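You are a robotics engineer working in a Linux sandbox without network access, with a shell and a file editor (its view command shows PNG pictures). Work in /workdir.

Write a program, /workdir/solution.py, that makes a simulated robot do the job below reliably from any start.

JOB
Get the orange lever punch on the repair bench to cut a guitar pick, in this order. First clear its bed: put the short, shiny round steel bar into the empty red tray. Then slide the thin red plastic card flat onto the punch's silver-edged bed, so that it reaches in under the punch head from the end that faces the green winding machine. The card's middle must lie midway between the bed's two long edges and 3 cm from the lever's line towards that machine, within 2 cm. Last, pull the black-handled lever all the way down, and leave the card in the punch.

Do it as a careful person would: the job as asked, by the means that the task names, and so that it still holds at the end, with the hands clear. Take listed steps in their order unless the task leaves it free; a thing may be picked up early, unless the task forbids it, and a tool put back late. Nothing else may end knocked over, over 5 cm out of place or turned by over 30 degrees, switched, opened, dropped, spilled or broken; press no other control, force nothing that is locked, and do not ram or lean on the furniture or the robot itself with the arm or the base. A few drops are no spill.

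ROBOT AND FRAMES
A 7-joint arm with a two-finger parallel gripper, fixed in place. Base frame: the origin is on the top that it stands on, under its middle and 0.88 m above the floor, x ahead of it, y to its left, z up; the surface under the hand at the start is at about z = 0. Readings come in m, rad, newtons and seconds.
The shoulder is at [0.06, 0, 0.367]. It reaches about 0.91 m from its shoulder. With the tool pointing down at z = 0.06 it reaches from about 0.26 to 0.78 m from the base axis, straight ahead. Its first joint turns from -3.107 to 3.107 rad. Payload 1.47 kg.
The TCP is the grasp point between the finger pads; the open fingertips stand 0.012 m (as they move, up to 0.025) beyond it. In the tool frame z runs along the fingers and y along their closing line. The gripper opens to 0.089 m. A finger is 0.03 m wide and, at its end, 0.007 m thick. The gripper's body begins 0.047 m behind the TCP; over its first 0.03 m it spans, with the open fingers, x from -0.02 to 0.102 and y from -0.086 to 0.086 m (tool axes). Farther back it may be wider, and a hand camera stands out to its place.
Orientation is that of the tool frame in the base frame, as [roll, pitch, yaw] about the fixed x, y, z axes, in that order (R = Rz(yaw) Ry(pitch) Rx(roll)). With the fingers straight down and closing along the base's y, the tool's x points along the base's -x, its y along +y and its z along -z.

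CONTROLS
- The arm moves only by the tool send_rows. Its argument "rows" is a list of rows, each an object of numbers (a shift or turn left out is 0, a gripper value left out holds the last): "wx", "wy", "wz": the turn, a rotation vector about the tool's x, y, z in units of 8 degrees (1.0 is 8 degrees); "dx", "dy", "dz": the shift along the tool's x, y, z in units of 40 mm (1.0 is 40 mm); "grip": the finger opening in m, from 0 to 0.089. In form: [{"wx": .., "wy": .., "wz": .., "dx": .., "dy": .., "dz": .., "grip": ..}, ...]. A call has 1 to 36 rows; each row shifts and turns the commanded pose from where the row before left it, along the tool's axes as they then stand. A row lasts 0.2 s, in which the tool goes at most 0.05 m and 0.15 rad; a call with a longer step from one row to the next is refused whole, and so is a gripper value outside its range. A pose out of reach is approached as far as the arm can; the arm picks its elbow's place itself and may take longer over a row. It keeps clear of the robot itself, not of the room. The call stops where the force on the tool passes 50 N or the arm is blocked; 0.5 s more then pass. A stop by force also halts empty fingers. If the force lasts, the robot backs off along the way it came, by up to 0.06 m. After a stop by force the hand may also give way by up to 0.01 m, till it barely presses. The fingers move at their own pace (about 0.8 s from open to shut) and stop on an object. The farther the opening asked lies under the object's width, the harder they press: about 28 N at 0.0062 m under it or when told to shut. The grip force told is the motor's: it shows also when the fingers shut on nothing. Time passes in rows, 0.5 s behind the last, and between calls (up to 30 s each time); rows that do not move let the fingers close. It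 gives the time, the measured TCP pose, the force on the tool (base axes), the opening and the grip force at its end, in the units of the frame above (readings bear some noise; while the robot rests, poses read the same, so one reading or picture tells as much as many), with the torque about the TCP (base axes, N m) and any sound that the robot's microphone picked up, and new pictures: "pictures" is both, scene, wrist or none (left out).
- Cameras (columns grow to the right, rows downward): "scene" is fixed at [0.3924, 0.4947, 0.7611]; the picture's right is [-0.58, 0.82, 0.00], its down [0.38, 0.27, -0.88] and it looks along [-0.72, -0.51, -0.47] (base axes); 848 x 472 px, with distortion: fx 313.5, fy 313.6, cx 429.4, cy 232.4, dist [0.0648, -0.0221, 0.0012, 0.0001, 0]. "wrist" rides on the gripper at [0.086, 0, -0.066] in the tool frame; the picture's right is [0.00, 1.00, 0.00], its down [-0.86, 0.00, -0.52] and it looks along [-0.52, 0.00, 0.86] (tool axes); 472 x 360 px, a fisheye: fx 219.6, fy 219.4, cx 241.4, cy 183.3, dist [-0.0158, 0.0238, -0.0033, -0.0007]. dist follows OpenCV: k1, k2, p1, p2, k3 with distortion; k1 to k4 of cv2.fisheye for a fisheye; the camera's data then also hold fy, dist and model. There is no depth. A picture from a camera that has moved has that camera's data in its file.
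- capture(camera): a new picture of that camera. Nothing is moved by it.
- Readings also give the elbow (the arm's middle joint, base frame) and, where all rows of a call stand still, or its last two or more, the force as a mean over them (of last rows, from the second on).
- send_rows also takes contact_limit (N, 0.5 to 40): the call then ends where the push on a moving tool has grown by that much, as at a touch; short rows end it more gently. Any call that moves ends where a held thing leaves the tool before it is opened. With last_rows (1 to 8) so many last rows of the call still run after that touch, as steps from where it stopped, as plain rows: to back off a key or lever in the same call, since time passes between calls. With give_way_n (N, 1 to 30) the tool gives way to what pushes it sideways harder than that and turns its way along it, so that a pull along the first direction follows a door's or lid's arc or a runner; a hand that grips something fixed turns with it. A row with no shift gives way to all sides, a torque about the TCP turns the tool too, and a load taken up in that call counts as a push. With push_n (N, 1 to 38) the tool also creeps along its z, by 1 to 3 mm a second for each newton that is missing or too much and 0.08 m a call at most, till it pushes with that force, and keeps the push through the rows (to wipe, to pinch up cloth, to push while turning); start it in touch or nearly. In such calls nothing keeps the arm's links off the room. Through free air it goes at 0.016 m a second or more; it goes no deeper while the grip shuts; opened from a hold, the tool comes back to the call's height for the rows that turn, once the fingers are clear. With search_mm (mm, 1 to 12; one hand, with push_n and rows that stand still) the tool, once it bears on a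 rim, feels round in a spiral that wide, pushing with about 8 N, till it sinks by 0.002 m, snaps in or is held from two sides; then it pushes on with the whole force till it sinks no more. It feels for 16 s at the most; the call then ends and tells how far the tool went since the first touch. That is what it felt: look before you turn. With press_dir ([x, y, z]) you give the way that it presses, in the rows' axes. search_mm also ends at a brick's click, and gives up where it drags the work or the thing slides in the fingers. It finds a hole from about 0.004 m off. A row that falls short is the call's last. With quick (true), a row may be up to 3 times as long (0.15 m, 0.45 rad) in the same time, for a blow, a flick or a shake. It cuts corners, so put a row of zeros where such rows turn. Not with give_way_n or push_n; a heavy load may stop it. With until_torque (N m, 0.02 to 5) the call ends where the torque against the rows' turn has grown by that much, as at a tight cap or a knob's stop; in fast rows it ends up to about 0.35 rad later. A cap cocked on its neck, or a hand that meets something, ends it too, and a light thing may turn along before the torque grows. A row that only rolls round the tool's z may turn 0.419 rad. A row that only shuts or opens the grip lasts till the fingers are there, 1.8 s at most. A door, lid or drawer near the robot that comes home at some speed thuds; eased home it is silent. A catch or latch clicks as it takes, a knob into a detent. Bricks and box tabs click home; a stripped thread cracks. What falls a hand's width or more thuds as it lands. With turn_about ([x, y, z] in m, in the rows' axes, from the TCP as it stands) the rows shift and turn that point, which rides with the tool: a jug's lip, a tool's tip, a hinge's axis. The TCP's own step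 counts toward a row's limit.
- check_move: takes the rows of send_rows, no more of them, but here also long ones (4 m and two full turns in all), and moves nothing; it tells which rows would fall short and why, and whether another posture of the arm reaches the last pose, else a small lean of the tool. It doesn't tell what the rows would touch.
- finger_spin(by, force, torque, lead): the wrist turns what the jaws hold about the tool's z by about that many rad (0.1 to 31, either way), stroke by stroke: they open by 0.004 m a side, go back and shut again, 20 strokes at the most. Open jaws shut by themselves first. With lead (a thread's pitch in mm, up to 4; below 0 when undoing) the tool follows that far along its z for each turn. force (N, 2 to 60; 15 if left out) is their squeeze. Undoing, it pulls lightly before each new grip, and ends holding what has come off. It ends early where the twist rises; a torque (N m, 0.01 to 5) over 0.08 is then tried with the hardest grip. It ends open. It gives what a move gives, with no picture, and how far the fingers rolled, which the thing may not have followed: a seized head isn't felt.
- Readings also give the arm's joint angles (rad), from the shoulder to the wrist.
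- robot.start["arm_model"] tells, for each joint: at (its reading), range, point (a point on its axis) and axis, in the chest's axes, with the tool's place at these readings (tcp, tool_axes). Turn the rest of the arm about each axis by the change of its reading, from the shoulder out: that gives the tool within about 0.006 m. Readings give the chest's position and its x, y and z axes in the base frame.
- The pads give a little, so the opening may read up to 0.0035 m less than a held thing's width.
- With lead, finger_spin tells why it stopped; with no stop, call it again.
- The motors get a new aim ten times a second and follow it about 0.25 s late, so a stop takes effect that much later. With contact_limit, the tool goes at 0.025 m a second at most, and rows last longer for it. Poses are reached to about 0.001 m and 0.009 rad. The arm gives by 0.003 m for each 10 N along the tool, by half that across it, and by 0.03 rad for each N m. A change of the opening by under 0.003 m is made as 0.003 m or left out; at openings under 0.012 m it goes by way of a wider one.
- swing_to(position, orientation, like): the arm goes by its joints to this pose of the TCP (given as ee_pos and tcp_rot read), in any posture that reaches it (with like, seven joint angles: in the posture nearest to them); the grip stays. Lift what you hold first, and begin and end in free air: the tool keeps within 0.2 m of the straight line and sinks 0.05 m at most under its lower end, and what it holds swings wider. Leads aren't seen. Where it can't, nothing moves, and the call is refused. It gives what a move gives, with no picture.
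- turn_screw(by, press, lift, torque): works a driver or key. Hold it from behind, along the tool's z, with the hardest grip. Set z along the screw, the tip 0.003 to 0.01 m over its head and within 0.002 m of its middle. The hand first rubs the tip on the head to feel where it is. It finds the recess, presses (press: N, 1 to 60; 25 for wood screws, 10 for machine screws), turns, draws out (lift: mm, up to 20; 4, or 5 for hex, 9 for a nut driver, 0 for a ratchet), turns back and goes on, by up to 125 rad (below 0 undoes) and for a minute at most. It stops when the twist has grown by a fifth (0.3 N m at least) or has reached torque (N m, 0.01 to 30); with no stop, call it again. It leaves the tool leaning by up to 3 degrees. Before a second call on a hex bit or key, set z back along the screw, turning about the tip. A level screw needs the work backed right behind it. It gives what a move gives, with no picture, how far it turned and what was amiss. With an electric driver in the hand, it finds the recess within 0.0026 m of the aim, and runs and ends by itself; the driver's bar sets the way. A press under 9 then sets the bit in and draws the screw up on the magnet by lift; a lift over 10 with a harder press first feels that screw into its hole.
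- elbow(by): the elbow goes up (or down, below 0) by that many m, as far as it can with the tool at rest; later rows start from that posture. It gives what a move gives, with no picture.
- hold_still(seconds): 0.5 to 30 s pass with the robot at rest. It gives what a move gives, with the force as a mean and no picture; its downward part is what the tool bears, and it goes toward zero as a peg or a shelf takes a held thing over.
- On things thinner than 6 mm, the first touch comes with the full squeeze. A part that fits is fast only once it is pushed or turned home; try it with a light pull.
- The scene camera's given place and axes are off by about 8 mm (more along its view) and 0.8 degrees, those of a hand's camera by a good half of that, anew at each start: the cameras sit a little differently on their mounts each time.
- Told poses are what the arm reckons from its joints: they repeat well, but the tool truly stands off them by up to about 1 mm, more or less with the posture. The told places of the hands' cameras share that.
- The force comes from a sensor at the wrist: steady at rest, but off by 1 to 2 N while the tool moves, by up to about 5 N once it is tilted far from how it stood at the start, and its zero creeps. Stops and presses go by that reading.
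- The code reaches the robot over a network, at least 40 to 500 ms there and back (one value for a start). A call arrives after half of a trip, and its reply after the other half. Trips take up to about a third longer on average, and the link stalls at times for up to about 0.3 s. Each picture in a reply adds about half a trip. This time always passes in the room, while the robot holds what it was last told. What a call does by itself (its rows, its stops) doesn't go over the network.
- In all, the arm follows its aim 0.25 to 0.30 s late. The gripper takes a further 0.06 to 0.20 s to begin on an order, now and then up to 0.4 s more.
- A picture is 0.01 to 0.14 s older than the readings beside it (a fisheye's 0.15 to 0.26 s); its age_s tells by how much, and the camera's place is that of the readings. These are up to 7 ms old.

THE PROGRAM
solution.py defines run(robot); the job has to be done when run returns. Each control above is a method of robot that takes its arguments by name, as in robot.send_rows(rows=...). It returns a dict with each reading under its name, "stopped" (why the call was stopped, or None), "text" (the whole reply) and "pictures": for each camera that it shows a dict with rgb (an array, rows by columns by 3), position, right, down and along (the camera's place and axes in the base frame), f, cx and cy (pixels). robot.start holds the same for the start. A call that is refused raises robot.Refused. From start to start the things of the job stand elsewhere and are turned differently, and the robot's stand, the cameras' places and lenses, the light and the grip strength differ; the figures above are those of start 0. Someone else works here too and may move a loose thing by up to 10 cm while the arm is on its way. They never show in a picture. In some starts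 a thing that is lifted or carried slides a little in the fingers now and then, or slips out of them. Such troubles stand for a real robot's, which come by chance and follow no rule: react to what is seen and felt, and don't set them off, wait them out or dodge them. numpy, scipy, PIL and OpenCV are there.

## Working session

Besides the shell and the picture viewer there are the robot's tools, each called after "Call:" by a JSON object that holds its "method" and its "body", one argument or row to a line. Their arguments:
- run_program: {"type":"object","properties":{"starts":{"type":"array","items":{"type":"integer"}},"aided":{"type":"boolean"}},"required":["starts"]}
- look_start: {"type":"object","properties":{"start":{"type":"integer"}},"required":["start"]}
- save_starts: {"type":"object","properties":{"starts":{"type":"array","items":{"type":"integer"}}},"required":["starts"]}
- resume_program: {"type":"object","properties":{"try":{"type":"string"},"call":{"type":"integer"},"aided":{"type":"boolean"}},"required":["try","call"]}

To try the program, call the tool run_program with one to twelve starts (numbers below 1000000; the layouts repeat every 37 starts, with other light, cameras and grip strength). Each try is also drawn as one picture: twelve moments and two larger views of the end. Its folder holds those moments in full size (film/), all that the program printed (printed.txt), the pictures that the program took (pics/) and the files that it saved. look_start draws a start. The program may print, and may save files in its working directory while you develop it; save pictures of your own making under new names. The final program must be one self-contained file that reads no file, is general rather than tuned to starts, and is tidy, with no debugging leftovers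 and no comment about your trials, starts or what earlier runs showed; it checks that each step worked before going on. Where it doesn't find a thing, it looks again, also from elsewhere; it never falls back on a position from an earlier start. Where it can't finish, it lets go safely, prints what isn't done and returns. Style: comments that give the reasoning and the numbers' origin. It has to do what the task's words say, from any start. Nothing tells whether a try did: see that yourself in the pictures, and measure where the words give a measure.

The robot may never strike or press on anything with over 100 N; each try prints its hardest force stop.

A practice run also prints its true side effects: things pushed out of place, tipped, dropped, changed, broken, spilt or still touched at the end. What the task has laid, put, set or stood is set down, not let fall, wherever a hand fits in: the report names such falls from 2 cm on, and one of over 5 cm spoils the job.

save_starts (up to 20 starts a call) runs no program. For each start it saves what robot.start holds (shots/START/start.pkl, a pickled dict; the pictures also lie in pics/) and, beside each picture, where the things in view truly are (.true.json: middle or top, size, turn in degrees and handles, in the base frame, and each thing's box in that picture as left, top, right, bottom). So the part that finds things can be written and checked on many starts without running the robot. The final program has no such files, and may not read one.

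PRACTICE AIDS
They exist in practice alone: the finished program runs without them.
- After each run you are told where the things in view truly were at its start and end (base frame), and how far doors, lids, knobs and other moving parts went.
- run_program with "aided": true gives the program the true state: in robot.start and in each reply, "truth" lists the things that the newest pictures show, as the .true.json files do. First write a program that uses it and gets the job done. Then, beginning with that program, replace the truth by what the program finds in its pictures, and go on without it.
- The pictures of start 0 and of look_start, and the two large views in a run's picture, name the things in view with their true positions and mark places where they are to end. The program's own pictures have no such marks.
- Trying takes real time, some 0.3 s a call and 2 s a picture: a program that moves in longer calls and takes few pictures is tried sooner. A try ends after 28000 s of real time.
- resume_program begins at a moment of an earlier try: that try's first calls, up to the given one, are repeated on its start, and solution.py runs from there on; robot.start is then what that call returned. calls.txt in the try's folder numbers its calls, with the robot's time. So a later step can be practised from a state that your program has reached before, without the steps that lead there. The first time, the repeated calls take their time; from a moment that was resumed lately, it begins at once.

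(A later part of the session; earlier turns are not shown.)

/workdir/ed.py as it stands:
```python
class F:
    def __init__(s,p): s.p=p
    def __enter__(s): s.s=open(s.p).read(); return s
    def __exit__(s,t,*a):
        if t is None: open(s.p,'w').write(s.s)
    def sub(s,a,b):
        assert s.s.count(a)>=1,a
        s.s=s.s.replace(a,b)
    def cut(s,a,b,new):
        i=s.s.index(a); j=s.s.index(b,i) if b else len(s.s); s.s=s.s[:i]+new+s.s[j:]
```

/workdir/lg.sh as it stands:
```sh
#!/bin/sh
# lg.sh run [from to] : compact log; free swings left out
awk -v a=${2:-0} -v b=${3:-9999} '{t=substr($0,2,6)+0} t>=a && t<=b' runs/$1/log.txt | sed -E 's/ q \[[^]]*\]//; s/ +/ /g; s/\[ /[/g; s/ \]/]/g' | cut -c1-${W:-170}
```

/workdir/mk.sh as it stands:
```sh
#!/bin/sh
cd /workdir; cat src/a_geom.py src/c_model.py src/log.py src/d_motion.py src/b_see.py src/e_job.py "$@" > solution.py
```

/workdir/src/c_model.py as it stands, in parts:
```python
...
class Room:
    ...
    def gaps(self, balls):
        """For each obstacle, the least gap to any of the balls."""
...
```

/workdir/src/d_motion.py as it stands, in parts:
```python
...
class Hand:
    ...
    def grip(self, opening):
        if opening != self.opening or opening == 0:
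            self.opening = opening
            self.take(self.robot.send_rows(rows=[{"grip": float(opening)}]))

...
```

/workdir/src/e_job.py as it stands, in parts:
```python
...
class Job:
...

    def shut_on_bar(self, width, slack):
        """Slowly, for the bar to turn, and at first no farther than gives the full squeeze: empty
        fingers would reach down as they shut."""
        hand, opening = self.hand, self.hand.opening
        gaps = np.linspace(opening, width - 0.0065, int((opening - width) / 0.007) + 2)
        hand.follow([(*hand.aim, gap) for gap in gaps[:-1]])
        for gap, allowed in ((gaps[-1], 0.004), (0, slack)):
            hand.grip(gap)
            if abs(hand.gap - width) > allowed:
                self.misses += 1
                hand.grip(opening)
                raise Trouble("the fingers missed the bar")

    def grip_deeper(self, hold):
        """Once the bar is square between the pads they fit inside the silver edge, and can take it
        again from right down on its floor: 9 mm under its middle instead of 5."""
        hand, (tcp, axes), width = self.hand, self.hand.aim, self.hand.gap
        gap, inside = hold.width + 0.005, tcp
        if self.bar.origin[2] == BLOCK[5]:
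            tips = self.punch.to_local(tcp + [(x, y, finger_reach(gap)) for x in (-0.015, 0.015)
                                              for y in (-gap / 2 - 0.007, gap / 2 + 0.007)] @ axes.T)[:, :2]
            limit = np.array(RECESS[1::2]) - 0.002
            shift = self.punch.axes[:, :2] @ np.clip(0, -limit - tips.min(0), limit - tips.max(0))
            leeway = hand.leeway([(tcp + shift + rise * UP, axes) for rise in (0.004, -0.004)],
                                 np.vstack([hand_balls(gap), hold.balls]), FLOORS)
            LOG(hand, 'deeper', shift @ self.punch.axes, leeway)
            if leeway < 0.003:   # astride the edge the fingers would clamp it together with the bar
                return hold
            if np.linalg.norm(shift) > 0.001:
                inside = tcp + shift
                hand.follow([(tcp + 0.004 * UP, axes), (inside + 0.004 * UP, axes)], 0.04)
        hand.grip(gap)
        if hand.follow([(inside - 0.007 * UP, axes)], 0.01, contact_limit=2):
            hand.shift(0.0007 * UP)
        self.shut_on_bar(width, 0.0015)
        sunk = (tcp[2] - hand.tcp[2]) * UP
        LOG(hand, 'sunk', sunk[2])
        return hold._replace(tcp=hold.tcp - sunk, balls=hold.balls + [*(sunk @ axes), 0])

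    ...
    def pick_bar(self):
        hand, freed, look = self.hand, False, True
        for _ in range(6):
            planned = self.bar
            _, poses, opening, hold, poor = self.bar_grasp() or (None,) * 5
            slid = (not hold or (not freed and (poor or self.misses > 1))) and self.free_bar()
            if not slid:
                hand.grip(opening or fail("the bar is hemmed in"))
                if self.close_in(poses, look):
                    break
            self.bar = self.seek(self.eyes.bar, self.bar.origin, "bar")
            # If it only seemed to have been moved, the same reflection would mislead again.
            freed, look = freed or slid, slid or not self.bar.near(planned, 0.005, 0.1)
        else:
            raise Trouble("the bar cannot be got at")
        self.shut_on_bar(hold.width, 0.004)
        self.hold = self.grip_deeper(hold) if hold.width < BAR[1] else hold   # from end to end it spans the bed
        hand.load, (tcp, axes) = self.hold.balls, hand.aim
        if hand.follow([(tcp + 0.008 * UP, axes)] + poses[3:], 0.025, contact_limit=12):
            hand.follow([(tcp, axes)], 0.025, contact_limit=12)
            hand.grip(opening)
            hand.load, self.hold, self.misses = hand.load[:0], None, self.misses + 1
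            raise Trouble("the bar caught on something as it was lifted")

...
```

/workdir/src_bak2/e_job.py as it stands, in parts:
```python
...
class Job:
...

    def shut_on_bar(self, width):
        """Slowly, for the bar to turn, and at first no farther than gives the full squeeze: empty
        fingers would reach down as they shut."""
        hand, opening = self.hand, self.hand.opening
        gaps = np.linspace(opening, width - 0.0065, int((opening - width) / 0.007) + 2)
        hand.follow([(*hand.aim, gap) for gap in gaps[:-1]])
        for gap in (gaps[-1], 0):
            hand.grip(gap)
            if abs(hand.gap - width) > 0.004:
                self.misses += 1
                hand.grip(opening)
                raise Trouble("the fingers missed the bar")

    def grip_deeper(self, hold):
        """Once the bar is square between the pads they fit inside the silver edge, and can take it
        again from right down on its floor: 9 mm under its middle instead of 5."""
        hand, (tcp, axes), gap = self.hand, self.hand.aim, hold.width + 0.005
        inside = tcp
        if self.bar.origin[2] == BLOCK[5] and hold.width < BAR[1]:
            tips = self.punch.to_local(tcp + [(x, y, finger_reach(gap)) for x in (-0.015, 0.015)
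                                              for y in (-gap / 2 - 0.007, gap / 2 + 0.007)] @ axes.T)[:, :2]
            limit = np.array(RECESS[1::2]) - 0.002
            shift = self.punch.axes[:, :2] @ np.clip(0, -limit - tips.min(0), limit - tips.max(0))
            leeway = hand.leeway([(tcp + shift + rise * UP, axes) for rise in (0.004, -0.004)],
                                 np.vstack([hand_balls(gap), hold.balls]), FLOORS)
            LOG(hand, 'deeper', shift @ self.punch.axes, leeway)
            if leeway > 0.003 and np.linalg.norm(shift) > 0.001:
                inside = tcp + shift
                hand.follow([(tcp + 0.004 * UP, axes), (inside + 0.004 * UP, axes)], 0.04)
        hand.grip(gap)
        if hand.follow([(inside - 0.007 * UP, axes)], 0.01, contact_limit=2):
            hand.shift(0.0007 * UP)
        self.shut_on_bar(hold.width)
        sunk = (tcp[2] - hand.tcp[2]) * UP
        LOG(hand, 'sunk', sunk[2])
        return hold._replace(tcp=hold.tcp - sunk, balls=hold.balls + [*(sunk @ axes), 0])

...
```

```bash
cd /workdir && grep -B7 -A1 "sunk" runs/02*/log.txt | grep "gap 0.0199\|gap 0.0718\|gap 0.0729\|gap 0.0709" | cut -c1-150; for r in $(grep -l "gap 0.0199" runs/02*/log.txt); do grep -B9 -A1 sunk $r | grep -o "gap [0-9.]*" | tr '\n' ' '; done
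```

```text
runs/020_start149/log.txt-[  58.1] move   [ 0.051  -0.0228  0.0665] z[-0.2   0.04 -0.98] err [-0.1  0.2  0.8] F [-0.   0.3  0.1] gap 0.0709 q [-0.96  
runs/020_start149/log.txt-[  64.6] move   [ 0.0512 -0.0226  0.0616] z[-0.2   0.04 -0.98] err [-0.   0.4  0.8] F [-0.5  1.1  2.5] gap 0.0709 q [-0.96  
runs/020_start149/log.txt-[  66.0] move   [ 0.0513 -0.0228  0.0616] z[-0.2   0.04 -0.98] err [0.1 0.2 0.8] F [-0.3  0.9  2.4] gap 0.0709 q [-0.96  0.6
runs/020_start149/log.txt-[  67.6] move   [ 0.0635 -0.0225  0.0954] z[-0.2   0.04 -0.98] err [ 0.   0.5 -0.3] F [-0.4 -0.  -0.8] gap 0.0709 q [-0.94  
runs/020_start150/log.txt-[ 106.0] move   [0.041  0.0051 0.0612] z[-0.21  0.01 -0.98] err [-0.1  0.4  0.2] F [0.4 2.6 1.9] gap 0.0729 q [-1.    0.56 -
runs/020_start150/log.txt-[ 111.6] move   [0.041  0.0051 0.0612] z[-0.21  0.01 -0.98] err [-0.1  0.4  0.2] F [0.4 2.4 1.9] gap 0.0729 q [-1.    0.56 -
runs/020_start150/log.txt-[ 113.8] move   [0.0591 0.0042 0.0958] z[-0.2   0.01 -0.98] err [-0.5 -0.2  0.1] F [ 0.2 -0.2 -0.5] gap 0.0718 q [-0.97  0.4
runs/024_start190/log.txt-[  95.0] move   [0.145  0.0681 0.0272] z[ 0. -0. -1.] err [ 0.2 -0.5  0.2] F [ 0.2 -0.1 -0.1] gap 0.0199 q [-0.94  0.56 -0.0
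runs/024_start190/log.txt-[ 100.6] move   [0.1451 0.0683 0.0262] z[ 0. -0. -1.] err [0.1 0.3 0.1] F [-0.2  0.2  0.2] gap 0.0199 q [-0.94  0.57 -0.06  
runs/024_start190/log.txt-[ 101.9] move   [0.1451 0.0683 0.0262] z[ 0. -0. -1.] err [0.1 0.3 0.1] F [0. 0. 0.] gap 0.0199 q [-0.94  0.57 -0.06  2.33  
runs/024_start190/log.txt-[ 103.3] move   [0.1446 0.07   0.0563] z[ 0. -0. -1.] err [-0.2  1.4 -0.7] F [ 0.1  0.1 -0.9] gap 0.0199 q [-0.92  0.47 -0.0
gap 0.022 gap 0.022 gap 0.0272 gap 0.0272 gap 0.0272 gap 0.0272 gap 0.022 gap 0.022 gap 0.022 gap 0.0232 gap 0.0199 gap 0.0199 gap 0.0268 gap 0.0268 gap 0.0268 gap 0.0268 gap 0.0199 gap 0.0199 gap 0.0199 
```

```bash
cd /workdir && ./py - <<'E'
from ed import F
with F('src/e_job.py') as f:
    f.sub("def shut_on_bar(self, width, slack):","def shut_on_bar(self, width):")
    f.sub('''        for gap, allowed in ((gaps[-1], 0.004), (0, slack)):
            hand.grip(gap)
            if abs(hand.gap - width) > allowed:
''','''        for gap, slack in ((gaps[-1], 0.004), (0, 0.002)):
            hand.grip(gap)
            if not -0.004 < hand.gap - width < slack:   # the pads give by up to 3.5 mm
''')
    f.sub('''        hand, (tcp, axes), width = self.hand, self.hand.aim, self.hand.gap
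''','''        hand, (tcp, axes) = self.hand, self.hand.aim
''')
    f.sub("self.shut_on_bar(width, 0.0015)","self.shut_on_bar(hold.width)")
    f.sub("self.shut_on_bar(hold.width, 0.004)","self.shut_on_bar(hold.width)")
E
cat > /tmp/g5.py <<'E'
import glob,re
# gaps read at the two shutting stages of every pick
for f in sorted(glob.glob('runs/01[2-9]*/log.txt')+glob.glob('runs/02*/log.txt')):
    gs=[float(m) for m in re.findall(r' move .* gap ([\d.]+)',open(f).read())]
    out=[(a,b) for p,a,b in zip(gs,gs[1:],gs[2:]) if p>a+0.003 and (0.018<a<0.027 or 0.066<a<0.075) and abs(a-b)<0.003 and a!=b and p<0.089 and not 0.0215<p<0.0225]
    if any(abs(b-0.022)>0.0006 and abs(b-0.07)>0.001 for a,b in out): print(f[5:-8],out)
E
./py /tmp/g5.py; ./mk.sh
```

```text
025_start203 [(0.0708, 0.07), (0.072, 0.0711)]
```

Call:
{"method": "run_program", "body": {
  "starts": [242,224,308,309,310,311,313,314,315,317],
  "aided": true
}}

```text
start 242: the program ran to its end; ended at 185 s after 102 calls; force stops 0; side effects: none; picture: runs/027_start242/film.png
truly, at the start (base frame, m): steel tone bar middle [0.522, -0.124, 0.052], turned 108.0 degrees; reject tray middle [0.296, 0.076, 0.015], turned -144.0 degrees; celluloid blank middle [0.212, -0.071, 0.022], turned -45.0 degrees; pick punch bed top [0.499, -0.123, 0.04], turned -135.0 degrees; pick punch lever middle [0.442, -0.103, 0.155], turned to -0.0 degrees (shut 0.0, open 27.0); vinyl record middle [0.142, -0.481, 0.394], turned -45.0 degrees; empty record sleeve middle [0.142, -0.481, 0.392], turned -45.0 degrees
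truly, at the end (base frame, m): steel tone bar middle [0.289, 0.071, 0.014], turned 36.0 degrees; reject tray middle [0.296, 0.076, 0.015], turned -144.0 degrees; celluloid blank middle [0.497, -0.123, 0.041], turned 45.0 degrees; pick punch bed top [0.499, -0.123, 0.04], turned -135.0 degrees; pick punch lever middle [0.442, -0.103, 0.155], turned to -0.0 degrees (shut 0.0, open 27.0); sponge middle [0.467, 0.156, 0.016]; pickup winder crank middle [0.642, 0.034, 0.122], turned to 0.0 degrees (shut 0.0, open 360.0); guitar polish tin middle [0.213, -0.072, 0.011], turned -45.0 degrees; pickup winder zero button middle [0.662, 0.116, 0.058], slid to -0.0 (shut 0.0, open 0.003); felt dauber middle [0.244, 0.308, 0.029], turned -45.0 degrees; pickup bobbin middle [0.734, 0.14, 0.1], turned to -0.0 degrees (shut 0.0, open 360.0); oil dish middle [0.322, 0.386, 0.013], turned -45.0 degrees
truly, parts that move: pick punch lever turns from 0 (shut) to 27 (open) degrees: -0 at the start, -0 to 25.6 on the way, -0 at the end; pickup winder crank turns from 0 (shut) to 360 (open) degrees: 0 at the start, 0 to 0 on the way, 0 at the end; pickup winder zero button slides from 0 (shut) to 3 (open) mm: -0 at the start, -0 to -0 on the way, -0 at the end; pickup bobbin turns from 0 (shut) to 360 (open) degrees: -0 at the start, -0 to -0 on the way, -0 at the end; turntable start button slides from 0 (shut) to 3 (open) mm: -0 at the start, -0 to -0 on the way, -0 at the end
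Done.

start 224: the program ran to its end; ended at 421 s after 199 calls; force stops 0; side effects: none; picture: runs/027_start224/film.png
truly, at the start (base frame, m): steel tone bar middle [0.228, -0.435, 0.052], turned 86.0 degrees; reject tray middle [0.263, -0.254, 0.015], turned -7.0 degrees; celluloid blank middle [0.05, -0.2, 0.022], turned -90.0 degrees; pick punch bed top [0.216, -0.44, 0.04], turned 180.0 degrees; pick punch lever middle [0.19, -0.385, 0.155], turned to -0.0 degrees (shut 0.0, open 27.0); pickup winder crank middle [0.428, -0.43, 0.122], turned to 0.0 degrees (shut 0.0, open 360.0); pickup bobbin middle [0.568, -0.42, 0.1], turned to -0.0 degrees (shut 0.0, open 360.0); pickup winder zero button middle [0.5, -0.387, 0.058], slid to -0.0 (shut 0.0, open 0.003)
truly, at the end (base frame, m): steel tone bar middle [0.283, -0.257, 0.014], turned -53.0 degrees; reject tray middle [0.263, -0.254, 0.015], turned -7.0 degrees; celluloid blank middle [0.218, -0.439, 0.041], turned 180.0 degrees; pick punch bed top [0.216, -0.44, 0.04], turned 180.0 degrees; pick punch lever middle [0.19, -0.385, 0.155], turned to -0.0 degrees (shut 0.0, open 27.0); sponge middle [0.39, -0.22, 0.016]; pickup winder crank middle [0.428, -0.43, 0.122], turned to 0.0 degrees (shut 0.0, open 360.0); guitar polish tin middle [0.05, -0.201, 0.011], turned -90.0 degrees; pickup winder zero button middle [0.5, -0.387, 0.058], slid to -0.0 (shut 0.0, open 0.003); felt dauber middle [0.34, 0.045, 0.029], turned -90.0 degrees; pickup bobbin middle [0.568, -0.42, 0.1], turned to -0.0 degrees (shut 0.0, open 360.0); oil dish middle [0.45, 0.045, 0.013], turned -90.0 degrees
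truly, parts that move: pick punch lever turns from 0 (shut) to 27 (open) degrees: -0 at the start, -0 to 25.6 on the way, -0 at the end; pickup winder crank turns from 0 (shut) to 360 (open) degrees: 0 at the start, 0 to 0 on the way, 0 at the end; pickup bobbin turns from 0 (shut) to 360 (open) degrees: -0 at the start, -0 to -0 on the way, -0 at the end; pickup winder zero button slides from 0 (shut) to 3 (open) mm: -0 at the start, -0 to -0 on the way, -0 at the end; turntable start button slides from 0 (shut) to 3 (open) mm: -0 at the start, -0 to -0 on the way, -0 at the end; turntable platter turns from 0 (shut) to 360 (open) degrees: 0 at the start, 0 to 0 on the way, 0 at the end
putting the bar into the tray: stopped in row 12: the held thing left the tool; the commanded pose is now the measured one
sliding the card into the punch: the held thing left the tool; the commanded pose is now the measured one
Done.

start 308: the program ran to its end; ended at 204 s after 107 calls; force stops 0; side effects: none; picture: runs/027_start308/film.png
truly, at the start (base frame, m): steel tone bar middle [0.185, -0.44, 0.053], turned -90.0 degrees; reject tray middle [0.295, -0.095, 0.015], turned -177.0 degrees; celluloid blank middle [0.0, -0.2, 0.022], turned -90.0 degrees; pick punch bed top [0.166, -0.44, 0.04], turned 180.0 degrees; pick punch lever middle [0.14, -0.385, 0.155], turned to -0.0 degrees (shut 0.0, open 27.0)
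truly, at the end (base frame, m): steel tone bar middle [0.294, -0.093, 0.014], turned -162.0 degrees; reject tray middle [0.295, -0.095, 0.015], turned -177.0 degrees; celluloid blank middle [0.164, -0.44, 0.041], turned -1.0 degrees; pick punch bed top [0.166, -0.44, 0.04], turned 180.0 degrees; pick punch lever middle [0.14, -0.385, 0.155], turned to -0.0 degrees (shut 0.0, open 27.0); sponge middle [0.34, -0.22, 0.016]; pickup winder crank middle [0.378, -0.43, 0.122], turned to 0.0 degrees (shut 0.0, open 360.0); guitar polish tin middle [0.0, -0.202, 0.011], turned -90.0 degrees; pickup winder zero button middle [0.45, -0.387, 0.058], slid to -0.0 (shut 0.0, open 0.003); felt dauber middle [0.29, 0.045, 0.029], turned -90.0 degrees; pickup bobbin middle [0.518, -0.42, 0.1], turned to -0.0 degrees (shut 0.0, open 360.0); oil dish middle [0.4, 0.045, 0.013], turned -90.0 degrees
truly, parts that move: pick punch lever turns from 0 (shut) to 27 (open) degrees: -0 at the start, -0 to 25.6 on the way, -0 at the end; pickup winder crank turns from 0 (shut) to 360 (open) degrees: 0 at the start, 0 to 0 on the way, 0 at the end; pickup winder zero button slides from 0 (shut) to 3 (open) mm: -0 at the start, -0 to -0 on the way, -0 at the end; pickup bobbin turns from 0 (shut) to 360 (open) degrees: -0 at the start, -0 to -0 on the way, -0 at the end; guitar tuner power switch turns from 0 (shut) to 24 (open) degrees: -0 at the start, -0 to -0 on the way, -0 at the end; turntable start button slides from 0 (shut) to 3 (open) mm: -0 at the start, -0 to -0 on the way, -0 at the end
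sliding the card into the punch: stopped in row 3: the held thing left the tool; the commanded pose is now the measured one
Done.

start 309: the program ran to its end; ended at 175 s after 91 calls; force stops 0; side effects: none; picture: runs/027_start309/film.png
truly, at the start (base frame, m): steel tone bar middle [0.279, -0.433, 0.052], turned 50.0 degrees; reject tray middle [0.267, -0.192, 0.015], turned -158.0 degrees; celluloid blank middle [0.1, -0.2, 0.022], turned -90.0 degrees; pick punch bed top [0.266, -0.44, 0.04], turned -180.0 degrees; pick punch lever middle [0.24, -0.385, 0.155], turned to -0.0 degrees (shut 0.0, open 27.0); pickup winder crank middle [0.478, -0.43, 0.122], turned to 0.0 degrees (shut 0.0, open 360.0)
truly, at the end (base frame, m): steel tone bar middle [0.267, -0.192, 0.014], turned 7.0 degrees; reject tray middle [0.267, -0.192, 0.015], turned -158.0 degrees; celluloid blank middle [0.268, -0.438, 0.041], turned 1.0 degrees; pick punch bed top [0.266, -0.44, 0.04], turned -180.0 degrees; pick punch lever middle [0.24, -0.385, 0.155], turned to -0.0 degrees (shut 0.0, open 27.0); sponge middle [0.44, -0.22, 0.016]; pickup winder crank middle [0.478, -0.43, 0.122], turned to 0.0 degrees (shut 0.0, open 360.0); guitar polish tin middle [0.1, -0.201, 0.011], turned -90.0 degrees; pickup winder zero button middle [0.55, -0.387, 0.058], slid to -0.0 (shut 0.0, open 0.003); felt dauber middle [0.39, 0.045, 0.029], turned -90.0 degrees; pickup bobbin middle [0.618, -0.42, 0.1], turned to -0.0 degrees (shut 0.0, open 360.0); oil dish middle [0.5, 0.045, 0.013], turned -90.0 degrees
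truly, parts that move: pick punch lever turns from 0 (shut) to 27 (open) degrees: -0 at the start, -0 to 25.6 on the way, -0 at the end; pickup winder crank turns from 0 (shut) to 360 (open) degrees: 0 at the start, 0 to 0 on the way, 0 at the end; pickup winder zero button slides from 0 (shut) to 3 (open) mm: -0 at the start, -0 to -0 on the way, -0 at the end; pickup bobbin turns from 0 (shut) to 360 (open) degrees: -0 at the start, -0 to -0 on the way, -0 at the end; guitar tuner power switch turns from 0 (shut) to 24 (open) degrees: -0 at the start, -0 to -0 on the way, -0 at the end
Done.

start 310: the program ran to its end; ended at 193 s after 87 calls; force stops 0; side effects: none; picture: runs/027_start310/film.png
truly, at the start (base frame, m): steel tone bar middle [0.285, -0.44, 0.053], turned -90.0 degrees; reject tray middle [0.26, -0.24, 0.015], turned 37.0 degrees; celluloid blank middle [0.1, -0.2, 0.022], turned -90.0 degrees; pick punch bed top [0.266, -0.44, 0.04], turned 180.0 degrees; pick punch lever middle [0.24, -0.385, 0.155], turned to -0.0 degrees (shut 0.0, open 27.0); vinyl record middle [-0.24, -0.44, 0.394], turned -90.0 degrees; empty record sleeve middle [-0.24, -0.44, 0.392], turned -90.0 degrees
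truly, at the end (base frame, m): steel tone bar middle [0.259, -0.239, 0.014], turned -142.0 degrees; reject tray middle [0.26, -0.24, 0.015], turned 37.0 degrees; celluloid blank middle [0.268, -0.442, 0.041], turned 0.0 degrees; pick punch bed top [0.266, -0.44, 0.04], turned 180.0 degrees; pick punch lever middle [0.24, -0.385, 0.155], turned to -0.0 degrees (shut 0.0, open 27.0); sponge middle [0.44, -0.22, 0.016]; pickup winder crank middle [0.478, -0.43, 0.122], turned to 0.0 degrees (shut 0.0, open 360.0); guitar polish tin middle [0.1, -0.201, 0.011], turned -90.0 degrees; pickup winder zero button middle [0.55, -0.387, 0.058], slid to -0.0 (shut 0.0, open 0.003); felt dauber middle [0.39, 0.045, 0.029], turned -90.0 degrees; pickup bobbin middle [0.618, -0.42, 0.1], turned to -0.0 degrees (shut 0.0, open 360.0); oil dish middle [0.5, 0.045, 0.013], turned -90.0 degrees
truly, parts that move: pick punch lever turns from 0 (shut) to 27 (open) degrees: -0 at the start, -0 to 25.6 on the way, -0 at the end; pickup winder crank turns from 0 (shut) to 360 (open) degrees: 0 at the start, 0 to 0 on the way, 0 at the end; pickup bobbin turns from 0 (shut) to 360 (open) degrees: -0 at the start, -0 to -0 on the way, -0 at the end; pickup winder zero button slides from 0 (shut) to 3 (open) mm: -0 at the start, -0 to -0 on the way, -0 at the end; guitar tuner power switch turns from 0 (shut) to 24 (open) degrees: -0 at the start, -0 to -0 on the way, -0 at the end; turntable start button slides from 0 (shut) to 3 (open) mm: -0 at the start, -0 to -0 on the way, -0 at the end
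Done.

start 311: the program ran to its end; ended at 185 s after 83 calls; force stops 0; side effects: none; picture: runs/027_start311/film.png
truly, at the start (base frame, m): steel tone bar middle [0.513, -0.109, 0.053], turned -45.0 degrees; reject tray middle [0.333, 0.06, 0.015], turned -72.0 degrees; celluloid blank middle [0.212, -0.071, 0.022], turned -45.0 degrees; pick punch bed top [0.499, -0.123, 0.04], turned -135.0 degrees; pick punch lever middle [0.442, -0.103, 0.155], turned to -0.0 degrees (shut 0.0, open 27.0); vinyl record middle [0.142, -0.481, 0.394], turned -45.0 degrees; empty record sleeve middle [0.142, -0.481, 0.392], turned -45.0 degrees
truly, at the end (base frame, m): steel tone bar middle [0.33, 0.061, 0.014], turned -72.0 degrees; reject tray middle [0.333, 0.06, 0.015], turned -72.0 degrees; celluloid blank middle [0.501, -0.122, 0.041], turned 45.0 degrees; pick punch bed top [0.499, -0.123, 0.04], turned -135.0 degrees; pick punch lever middle [0.442, -0.103, 0.155], turned to -0.0 degrees (shut 0.0, open 27.0); sponge middle [0.467, 0.156, 0.016]; pickup winder crank middle [0.642, 0.034, 0.122], turned to 0.0 degrees (shut 0.0, open 360.0); guitar polish tin middle [0.213, -0.071, 0.011], turned -45.0 degrees; pickup winder zero button middle [0.662, 0.116, 0.058], slid to -0.0 (shut 0.0, open 0.003); felt dauber middle [0.244, 0.308, 0.029], turned -45.0 degrees; pickup bobbin middle [0.734, 0.14, 0.1], turned to -0.0 degrees (shut 0.0, open 360.0); oil dish middle [0.322, 0.386, 0.013], turned -45.0 degrees
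truly, parts that move: pick punch lever turns from 0 (shut) to 27 (open) degrees: -0 at the start, -0 to 25.6 on the way, -0 at the end; pickup winder crank turns from 0 (shut) to 360 (open) degrees: 0 at the start, 0 to 0 on the way, 0 at the end; pickup winder zero button slides from 0 (shut) to 3 (open) mm: -0 at the start, -0 to -0 on the way, -0 at the end; pickup bobbin turns from 0 (shut) to 360 (open) degrees: -0 at the start, -0 to -0 on the way, -0 at the end; guitar tuner power switch turns from 0 (shut) to 24 (open) degrees: -0 at the start, -0 to -0 on the way, -0 at the end; turntable start button slides from 0 (shut) to 3 (open) mm: -0 at the start, -0 to -0 on the way, -0 at the end
Done.

start 313: the program ran to its end; ended at 150 s after 83 calls; force stops 0; side effects: none; picture: runs/027_start313/film.png
truly, at the start (base frame, m): steel tone bar middle [0.235, -0.44, 0.053], turned -90.0 degrees; reject tray middle [0.242, -0.184, 0.015], turned -92.0 degrees; celluloid blank middle [0.05, -0.2, 0.022], turned -90.0 degrees; pick punch bed top [0.216, -0.44, 0.04], turned -180.0 degrees; pick punch lever middle [0.19, -0.385, 0.155], turned to -0.0 degrees (shut 0.0, open 27.0); vinyl record middle [-0.29, -0.44, 0.394], turned -90.0 degrees; empty record sleeve middle [-0.29, -0.44, 0.392], turned -90.0 degrees
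truly, at the end (base frame, m): steel tone bar middle [0.246, -0.184, 0.014], turned -93.0 degrees; reject tray middle [0.242, -0.184, 0.015], turned -92.0 degrees; celluloid blank middle [0.219, -0.44, 0.042], turned 0.0 degrees; pick punch bed top [0.216, -0.44, 0.04], turned -180.0 degrees; pick punch lever middle [0.19, -0.385, 0.155], turned to -0.0 degrees (shut 0.0, open 27.0); sponge middle [0.39, -0.22, 0.016]; guitar polish tin middle [0.05, -0.201, 0.011], turned -90.0 degrees; pickup winder zero button middle [0.5, -0.387, 0.058], slid to -0.0 (shut 0.0, open 0.003); felt dauber middle [0.34, 0.045, 0.029], turned -90.0 degrees; pickup bobbin middle [0.568, -0.42, 0.1], turned to -0.0 degrees (shut 0.0, open 360.0); oil dish middle [0.45, 0.045, 0.013], turned -90.0 degrees
truly, parts that move: pick punch lever turns from 0 (shut) to 27 (open) degrees: -0 at the start, -0 to 25.1 on the way, -0 at the end; pickup winder crank turns from 0 (shut) to 360 (open) degrees: 0 at the start, 0 to 0 on the way, 0 at the end; pickup winder zero button slides from 0 (shut) to 3 (open) mm: -0 at the start, -0 to -0 on the way, -0 at the end; pickup bobbin turns from 0 (shut) to 360 (open) degrees: -0 at the start, -0 to -0 on the way, -0 at the end
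Done.

start 314: the program ran to its end; ended at 178 s after 84 calls; force stops 0; side effects: none; picture: runs/027_start314/film.png
truly, at the start (base frame, m): steel tone bar middle [0.285, -0.44, 0.053], turned -90.0 degrees; reject tray middle [0.206, -0.227, 0.015], turned -90.0 degrees; celluloid blank middle [0.1, -0.2, 0.022], turned -90.0 degrees; pick punch bed top [0.266, -0.44, 0.04], turned 180.0 degrees; pick punch lever middle [0.24, -0.385, 0.155], turned to -0.0 degrees (shut 0.0, open 27.0)
truly, at the end (base frame, m): steel tone bar middle [0.2, -0.226, 0.014], turned -90.0 degrees; reject tray middle [0.206, -0.227, 0.015], turned -90.0 degrees; celluloid blank middle [0.267, -0.439, 0.041], turned 0.0 degrees; pick punch bed top [0.266, -0.44, 0.04], turned 180.0 degrees; pick punch lever middle [0.24, -0.385, 0.155], turned to -0.0 degrees (shut 0.0, open 27.0); sponge middle [0.44, -0.22, 0.016]; pickup winder crank middle [0.478, -0.43, 0.122], turned to 0.0 degrees (shut 0.0, open 360.0); guitar polish tin middle [0.1, -0.201, 0.011], turned -90.0 degrees; pickup winder zero button middle [0.55, -0.387, 0.058], slid to -0.0 (shut 0.0, open 0.003); felt dauber middle [0.39, 0.045, 0.029], turned -90.0 degrees; pickup bobbin middle [0.618, -0.42, 0.1], turned to -0.0 degrees (shut 0.0, open 360.0); oil dish middle [0.5, 0.045, 0.013], turned -90.0 degrees
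truly, parts that move: pick punch lever turns from 0 (shut) to 27 (open) degrees: -0 at the start, -0 to 25.6 on the way, -0 at the end; pickup winder crank turns from 0 (shut) to 360 (open) degrees: 0 at the start, 0 to 0 on the way, 0 at the end; pickup winder zero button slides from 0 (shut) to 3 (open) mm: -0 at the start, -0 to -0 on the way, -0 at the end; pickup bobbin turns from 0 (shut) to 360 (open) degrees: -0 at the start, -0 to -0 on the way, -0 at the end; guitar tuner power switch turns from 0 (shut) to 24 (open) degrees: -0 at the start, -0 to -0 on the way, -0 at the end
Done.

start 315: the program ran to its end; ended at 204 s after 104 calls; force stops 0; side effects: none; picture: runs/027_start315/film.png
truly, at the start (base frame, m): steel tone bar middle [0.279, -0.458, 0.052], turned 123.0 degrees; reject tray middle [0.302, -0.247, 0.015], turned 50.0 degrees; celluloid blank middle [0.1, -0.2, 0.022], turned -90.0 degrees; pick punch bed top [0.266, -0.44, 0.04], turned 180.0 degrees; pick punch lever middle [0.24, -0.385, 0.155], turned to -0.0 degrees (shut 0.0, open 27.0)
truly, at the end (base frame, m): steel tone bar middle [0.314, -0.234, 0.014], turned -175.0 degrees; reject tray middle [0.302, -0.247, 0.015], turned 50.0 degrees; celluloid blank middle [0.267, -0.442, 0.041], turned 0.0 degrees; pick punch bed top [0.266, -0.44, 0.04], turned 180.0 degrees; pick punch lever middle [0.24, -0.385, 0.155], turned to -0.0 degrees (shut 0.0, open 27.0); sponge middle [0.44, -0.22, 0.016]; pickup winder crank middle [0.478, -0.43, 0.122], turned to 0.0 degrees (shut 0.0, open 360.0); guitar polish tin middle [0.1, -0.202, 0.011], turned -90.0 degrees; pickup winder zero button middle [0.55, -0.387, 0.058], slid to -0.0 (shut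 0.0, open 0.003); felt dauber middle [0.39, 0.045, 0.029], turned -90.0 degrees; pickup bobbin middle [0.618, -0.42, 0.1], turned to -0.0 degrees (shut 0.0, open 360.0); oil dish middle [0.5, 0.045, 0.013], turned -90.0 degrees
truly, parts that move: pick punch lever turns from 0 (shut) to 27 (open) degrees: -0 at the start, -0 to 25.6 on the way, -0 at the end; pickup winder crank turns from 0 (shut) to 360 (open) degrees: 0 at the start, 0 to 0 on the way, 0 at the end; pickup winder zero button slides from 0 (shut) to 3 (open) mm: -0 at the start, -0 to -0 on the way, -0 at the end; pickup bobbin turns from 0 (shut) to 360 (open) degrees: -0 at the start, -0 to -0 on the way, -0 at the end; turntable start button slides from 0 (shut) to 3 (open) mm: -0 at the start, -0 to -0 on the way, -0 at the end
Done.

start 317: the program ran to its end; ended at 412 s after 198 calls; force stops 0; side effects: none; picture: runs/027_start317/film.png
truly, at the start (base frame, m): steel tone bar middle [0.223, -0.46, 0.052], turned 126.0 degrees; reject tray middle [0.204, -0.167, 0.015], turned -93.0 degrees; celluloid blank middle [0.05, -0.2, 0.022], turned -90.0 degrees; pick punch bed top [0.216, -0.44, 0.04], turned 180.0 degrees; pick punch lever middle [0.19, -0.385, 0.155], turned to -0.0 degrees (shut 0.0, open 27.0); vinyl record middle [-0.29, -0.44, 0.394], turned -90.0 degrees; empty record sleeve middle [-0.29, -0.44, 0.392], turned -90.0 degrees
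truly, at the end (base frame, m): steel tone bar middle [0.201, -0.166, 0.014], turned 148.0 degrees; reject tray middle [0.199, -0.166, 0.015], turned -96.0 degrees; celluloid blank middle [0.216, -0.442, 0.041], turned 0.0 degrees; pick punch bed top [0.216, -0.44, 0.04], turned 180.0 degrees; pick punch lever middle [0.19, -0.385, 0.155], turned to -0.0 degrees (shut 0.0, open 27.0); sponge middle [0.39, -0.22, 0.016]; pickup winder crank middle [0.428, -0.43, 0.122], turned to 0.0 degrees (shut 0.0, open 360.0); guitar polish tin middle [0.05, -0.201, 0.011], turned -90.0 degrees; pickup winder zero button middle [0.5, -0.387, 0.058], slid to -0.0 (shut 0.0, open 0.003); felt dauber middle [0.34, 0.045, 0.029], turned -90.0 degrees; pickup bobbin middle [0.568, -0.42, 0.1], turned to -0.0 degrees (shut 0.0, open 360.0); oil dish middle [0.45, 0.045, 0.013], turned -90.0 degrees
truly, parts that move: pick punch lever turns from 0 (shut) to 27 (open) degrees: -0 at the start, -0 to 25.6 on the way, -0 at the end; pickup winder crank turns from 0 (shut) to 360 (open) degrees: 0 at the start, 0 to 0 on the way, 0 at the end; pickup winder zero button slides from 0 (shut) to 3 (open) mm: -0 at the start, -0 to -0 on the way, -0 at the end; pickup bobbin turns from 0 (shut) to 360 (open) degrees: -0 at the start, -0 to -0 on the way, -0 at the end; guitar tuner power switch turns from 0 (shut) to 24 (open) degrees: -0 at the start, -0 to -0 on the way, -0 at the end; ultrasonic bath stop button slides from 0 (shut) to 3 (open) mm: -0 at the start, -0 to -0 on the way, -0 at the end; turntable start button slides from 0 (shut) to 3 (open) mm: -0 at the start, -0 to -0 on the way, -0 at the end
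putting the bar into the tray: the held thing left the tool; the commanded pose is now the measured one
putting the bar into the tray: the held thing left the tool; the commanded pose is now the measured one
putting the bar into the tray: the held thing left the tool; the commanded pose is now the measured one
Done.
```

```bash
cd /workdir && grep -h "miss\|depth" runs/027*/log.txt | cut -c1-70 | paste - - - | head -12; grep "lever" runs/027_start313/log.txt | tail -6;  W=150 ./lg.sh 027_start317 | grep -B4 "left the tool" | grep -v "TROUBLE\|route"; grep "choose bar_g\|sunk" runs/027_start317/log.txt; W=150 ./lg.sh 027_start224 | grep -B3 "left the tool" | grep -v "TROUBLE\|route";  W=150 ./lg.sh 027_start308 | grep -B4 -A12 "left the tool" | grep -v "TROUBLE\|route"
```

```text
[ 380.7] depth  0.0154	[ 392.7] miss   [0.0024 0.001  0.    ] -0.0529	[ 418.2] miss   [0.002  0.0009 0.    ] -0.2913
[ 145.1] depth  0.0206	[ 156.4] miss   [-0.0003  0.0016  0.    ] 0.1566	[ 181.7] miss   [-0.0007  0.0014  0.    ] 0.1874
[ 115.2] depth  0.0227	[ 130.3] miss   [ 0.0347 -0.0007  0.    ] 1.8957	[ 150.4] miss   [-0.0416  0.0009  0.    ] -2.2028
[ 175.2] miss   [-0.0013 -0.0006  0.    ] -0.9392	[ 200.6] miss   [-0.0015 -0.0007  0.    ] -1.6199	[ 131.8] depth  0.0147
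[ 144.0] miss   [0.0013 0.0021 0.    ] 0.9459	[ 171.6] miss   [0.0015 0.0021 0.    ] 0.9644	[ 148.8] depth  0.0213
[ 161.4] miss   [ 0.0024 -0.0017  0.    ] -0.276	[ 189.7] miss   [ 0.0021 -0.002   0.    ] -0.1948	[ 136.1] depth  0.0204
[ 149.6] miss   [ 0.0021 -0.0001  0.    ] -0.2891	[ 180.5] miss   [ 0.0021 -0.      0.    ] -0.2445	[ 110.2] depth  0.0203
[ 122.0] miss   [ 0.0029  0.0009 -0.    ] 0.6202	[ 146.8] miss   [ 0.0028  0.0013 -0.    ] 0.9476	[ 136.0] depth  0.0207
[ 148.3] miss   [0.0012 0.0005 0.    ] -0.3951	[ 174.6] miss   [0.0013 0.0011 0.    ] 0.3346	[ 164.0] depth  0.0136
[ 175.2] miss   [ 0.0013 -0.0025 -0.    ] 0.1824	[ 201.1] miss   [ 0.0011 -0.0028 -0.    ] 0.4899	[ 371.2] depth  0.0191
[ 383.0] miss   [-0.0005 -0.0013  0.    ] -0.277	[ 408.7] miss   [-0.0003 -0.0012  0.    ] 0.0004	
[ 135.4] lever  26.427 24.4021 25.0833
[ 136.2] lever  26.8854 24.7354 24.9118
[ 137.1] lever  27.3438 25.1884 25.5676
[ 137.9] lever  27.8021 25.5931 27.5637
[ 138.7] lever  28.2605 25.6161 34.4028
[ 139.5] lever  28.7189 25.6391 38.9536
[102.7] move [0.0761 0.0129 0.1431] z[-0.2 0.04 -0.98] err [-0.3 0.5 -0.1] F [0.3 -0.1 0.3] gap 0.0 STOP the held thing left the tool; the commanded p
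--
[211.7] move [0.1537 -0.0403 0.1] z[0.17 -0.03 -0.98] err [0.6 0.1 0.2] F [-0.5 0.1 -1.2] gap 0.02 
[212.8] move [0.1296 -0.0304 0.1031] z[0.1 -0.04 -0.99] err [0.3 0.4 -0.3] F [-0.3 0.2 -1.3] gap 0.02 
[215.3] move [0.0957 0.1694 0.0867] z[-0.02 0.22 -0.98] err [31.1 -68. 3.4] F [-1.1 0.7 0.6] gap 0.0 STOP the held thing left the tool; the commanded 
--
[270.8] move [0.0734 0.2332 0.1101] z[-0.27 0.24 -0.93] err [10.4 -21.3 -5.7] F [-0.3 0.6 1.3] gap 0.0 STOP the held thing left the tool; the commande
[  48.0] choose bar_gras 1.4138 0.0 0.7854 0.0 0.0 -0.2094 1.0
[  95.3] sunk   0.003
[ 111.2] choose bar_gras 1.8981 0.0 -0.2618 -0.01 0.12 -0.384 -1.0
[ 143.7] choose bar_gras 1.6687 0.0 -0.2618 -0.02 0.0 -0.2094 1.0
[ 168.2] choose bar_gras 1.6377 0.0 -0.2618 -0.02 0.0 -0.2094 1.0
[ 194.7] sunk   0.0062
[ 220.9] choose bar_gras 0.889 0.0 0.0 0.0 0.0 -0.384 1.0
[ 266.1] sunk   0.0007
[ 277.4] choose bar_gras 0.8675 0.0 0.0 0.0 0.0 -0.384 1.0
[ 315.4] sunk   0.0007
[60.8] move [0.0376 0.0057 0.0671] z[-0.38 0.02 -0.93] err [0.1 0.5 -0.1] F [0.1 0.3 0.8] gap 0.0707 
[62.1] move [0.0376 0.0057 0.0671] z[-0.38 0.02 -0.93] err [0.1 0.5 -0.1] F [0.1 -0.2 0.2] gap 0.0707 
[65.1] move [0.0602 0.005 0.0979] z[-0.37 0.02 -0.93] err [0.5 -0.2 0.7] F [0.2 -0.1 0.] gap 0.0532 STOP stopped in row 12: the held thing left the to
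--
[158.1] move [-0.0255 0.0929 0.2644] z[-0.66 0.35 -0.66] err [-2.9 0.5 -3.1] F [-0.1 -0.2 0.6] gap 0.0 STOP the held thing left the tool; the commande
[116.9] move [0.0464 0.0004 0.1073] z[-0.64 0. -0.77] err [-1. 0.4 0.2] F [-0.2 -0.7 0.4] gap 0.0013 
[119.3] move [0.0459 -0. 0.1073] z[-0.64 -0. -0.77] err [-1.5 -0. 0.2] F [-0.3 -0.3 0.7] gap 0.0141 
[122.6] move [0.0905 -0.0012 0.0759] z[-0.48 -0. -0.88] err [0. -1.2 1.6] F [-0.3 0.1 4.6] gap 0.0152 
[123.9] move [0.0938 0.0009 0.1349] z[-0.42 0. -0.91] err [-0.4 0.9 -0.7] F [0.1 -0. -0.3] gap 0.0141 STOP stopped in row 3: the held thing left the t
[125.4] move [0.0938 0.0007 0.1752] z[-0.42 -0. -0.91] err [-0. -0.2 0.3] F [-0.2 -0.4 0.6] gap 0.0141 
[128.6] move [0.0898 0.0196 0.1996] z[0. -0. -1.] err [-0.2 -0.4 -0.4] F [-0.3 0.1 0.2] gap 0.0141 
[130.3] move [0.09 0.0199 0.1996] z[0. 0. -1.] err [0. -0.1 -0.4] F [-0.2 0. 0.2] gap 0.08 
[130.3] see 0.043 at [0.0479 -0.0101 0.] yaw 2.1 score 0.72 share 0.49
[130.3] see 0.043 at [0.0541 0.0018 0.021] yaw 2.5 score 0.86 share 0.50
[130.3] see 0.043 at [0.0607 -0.0007 0.04] yaw 1.9 score 0.94 share 0.71
[130.3] miss [0.0347 -0.0007 0.] 1.8957
[130.3] choose slide.<l 1.0217 0.0143 3.6652 60.0 0.0
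[134.2] move [0.09 0.0199 0.1995] z[0. 0. -1.] err [0. -0.1 -0.5] F [0. 0.2 0.2] gap 0.0 
[136.7] move [0.0755 0.0124 0.1168] z[-0.36 -0.13 -0.93] err [0. 0.1 0.] F [-0.1 -0.2 0.5] gap 0.0 
[138.2] move [0.0932 0.0109 0.0989] z[-0.42 -0.27 -0.87] err [0.3 0.3 -0.6] F [-0.3 0.2 -0.1] gap 0.0 
```

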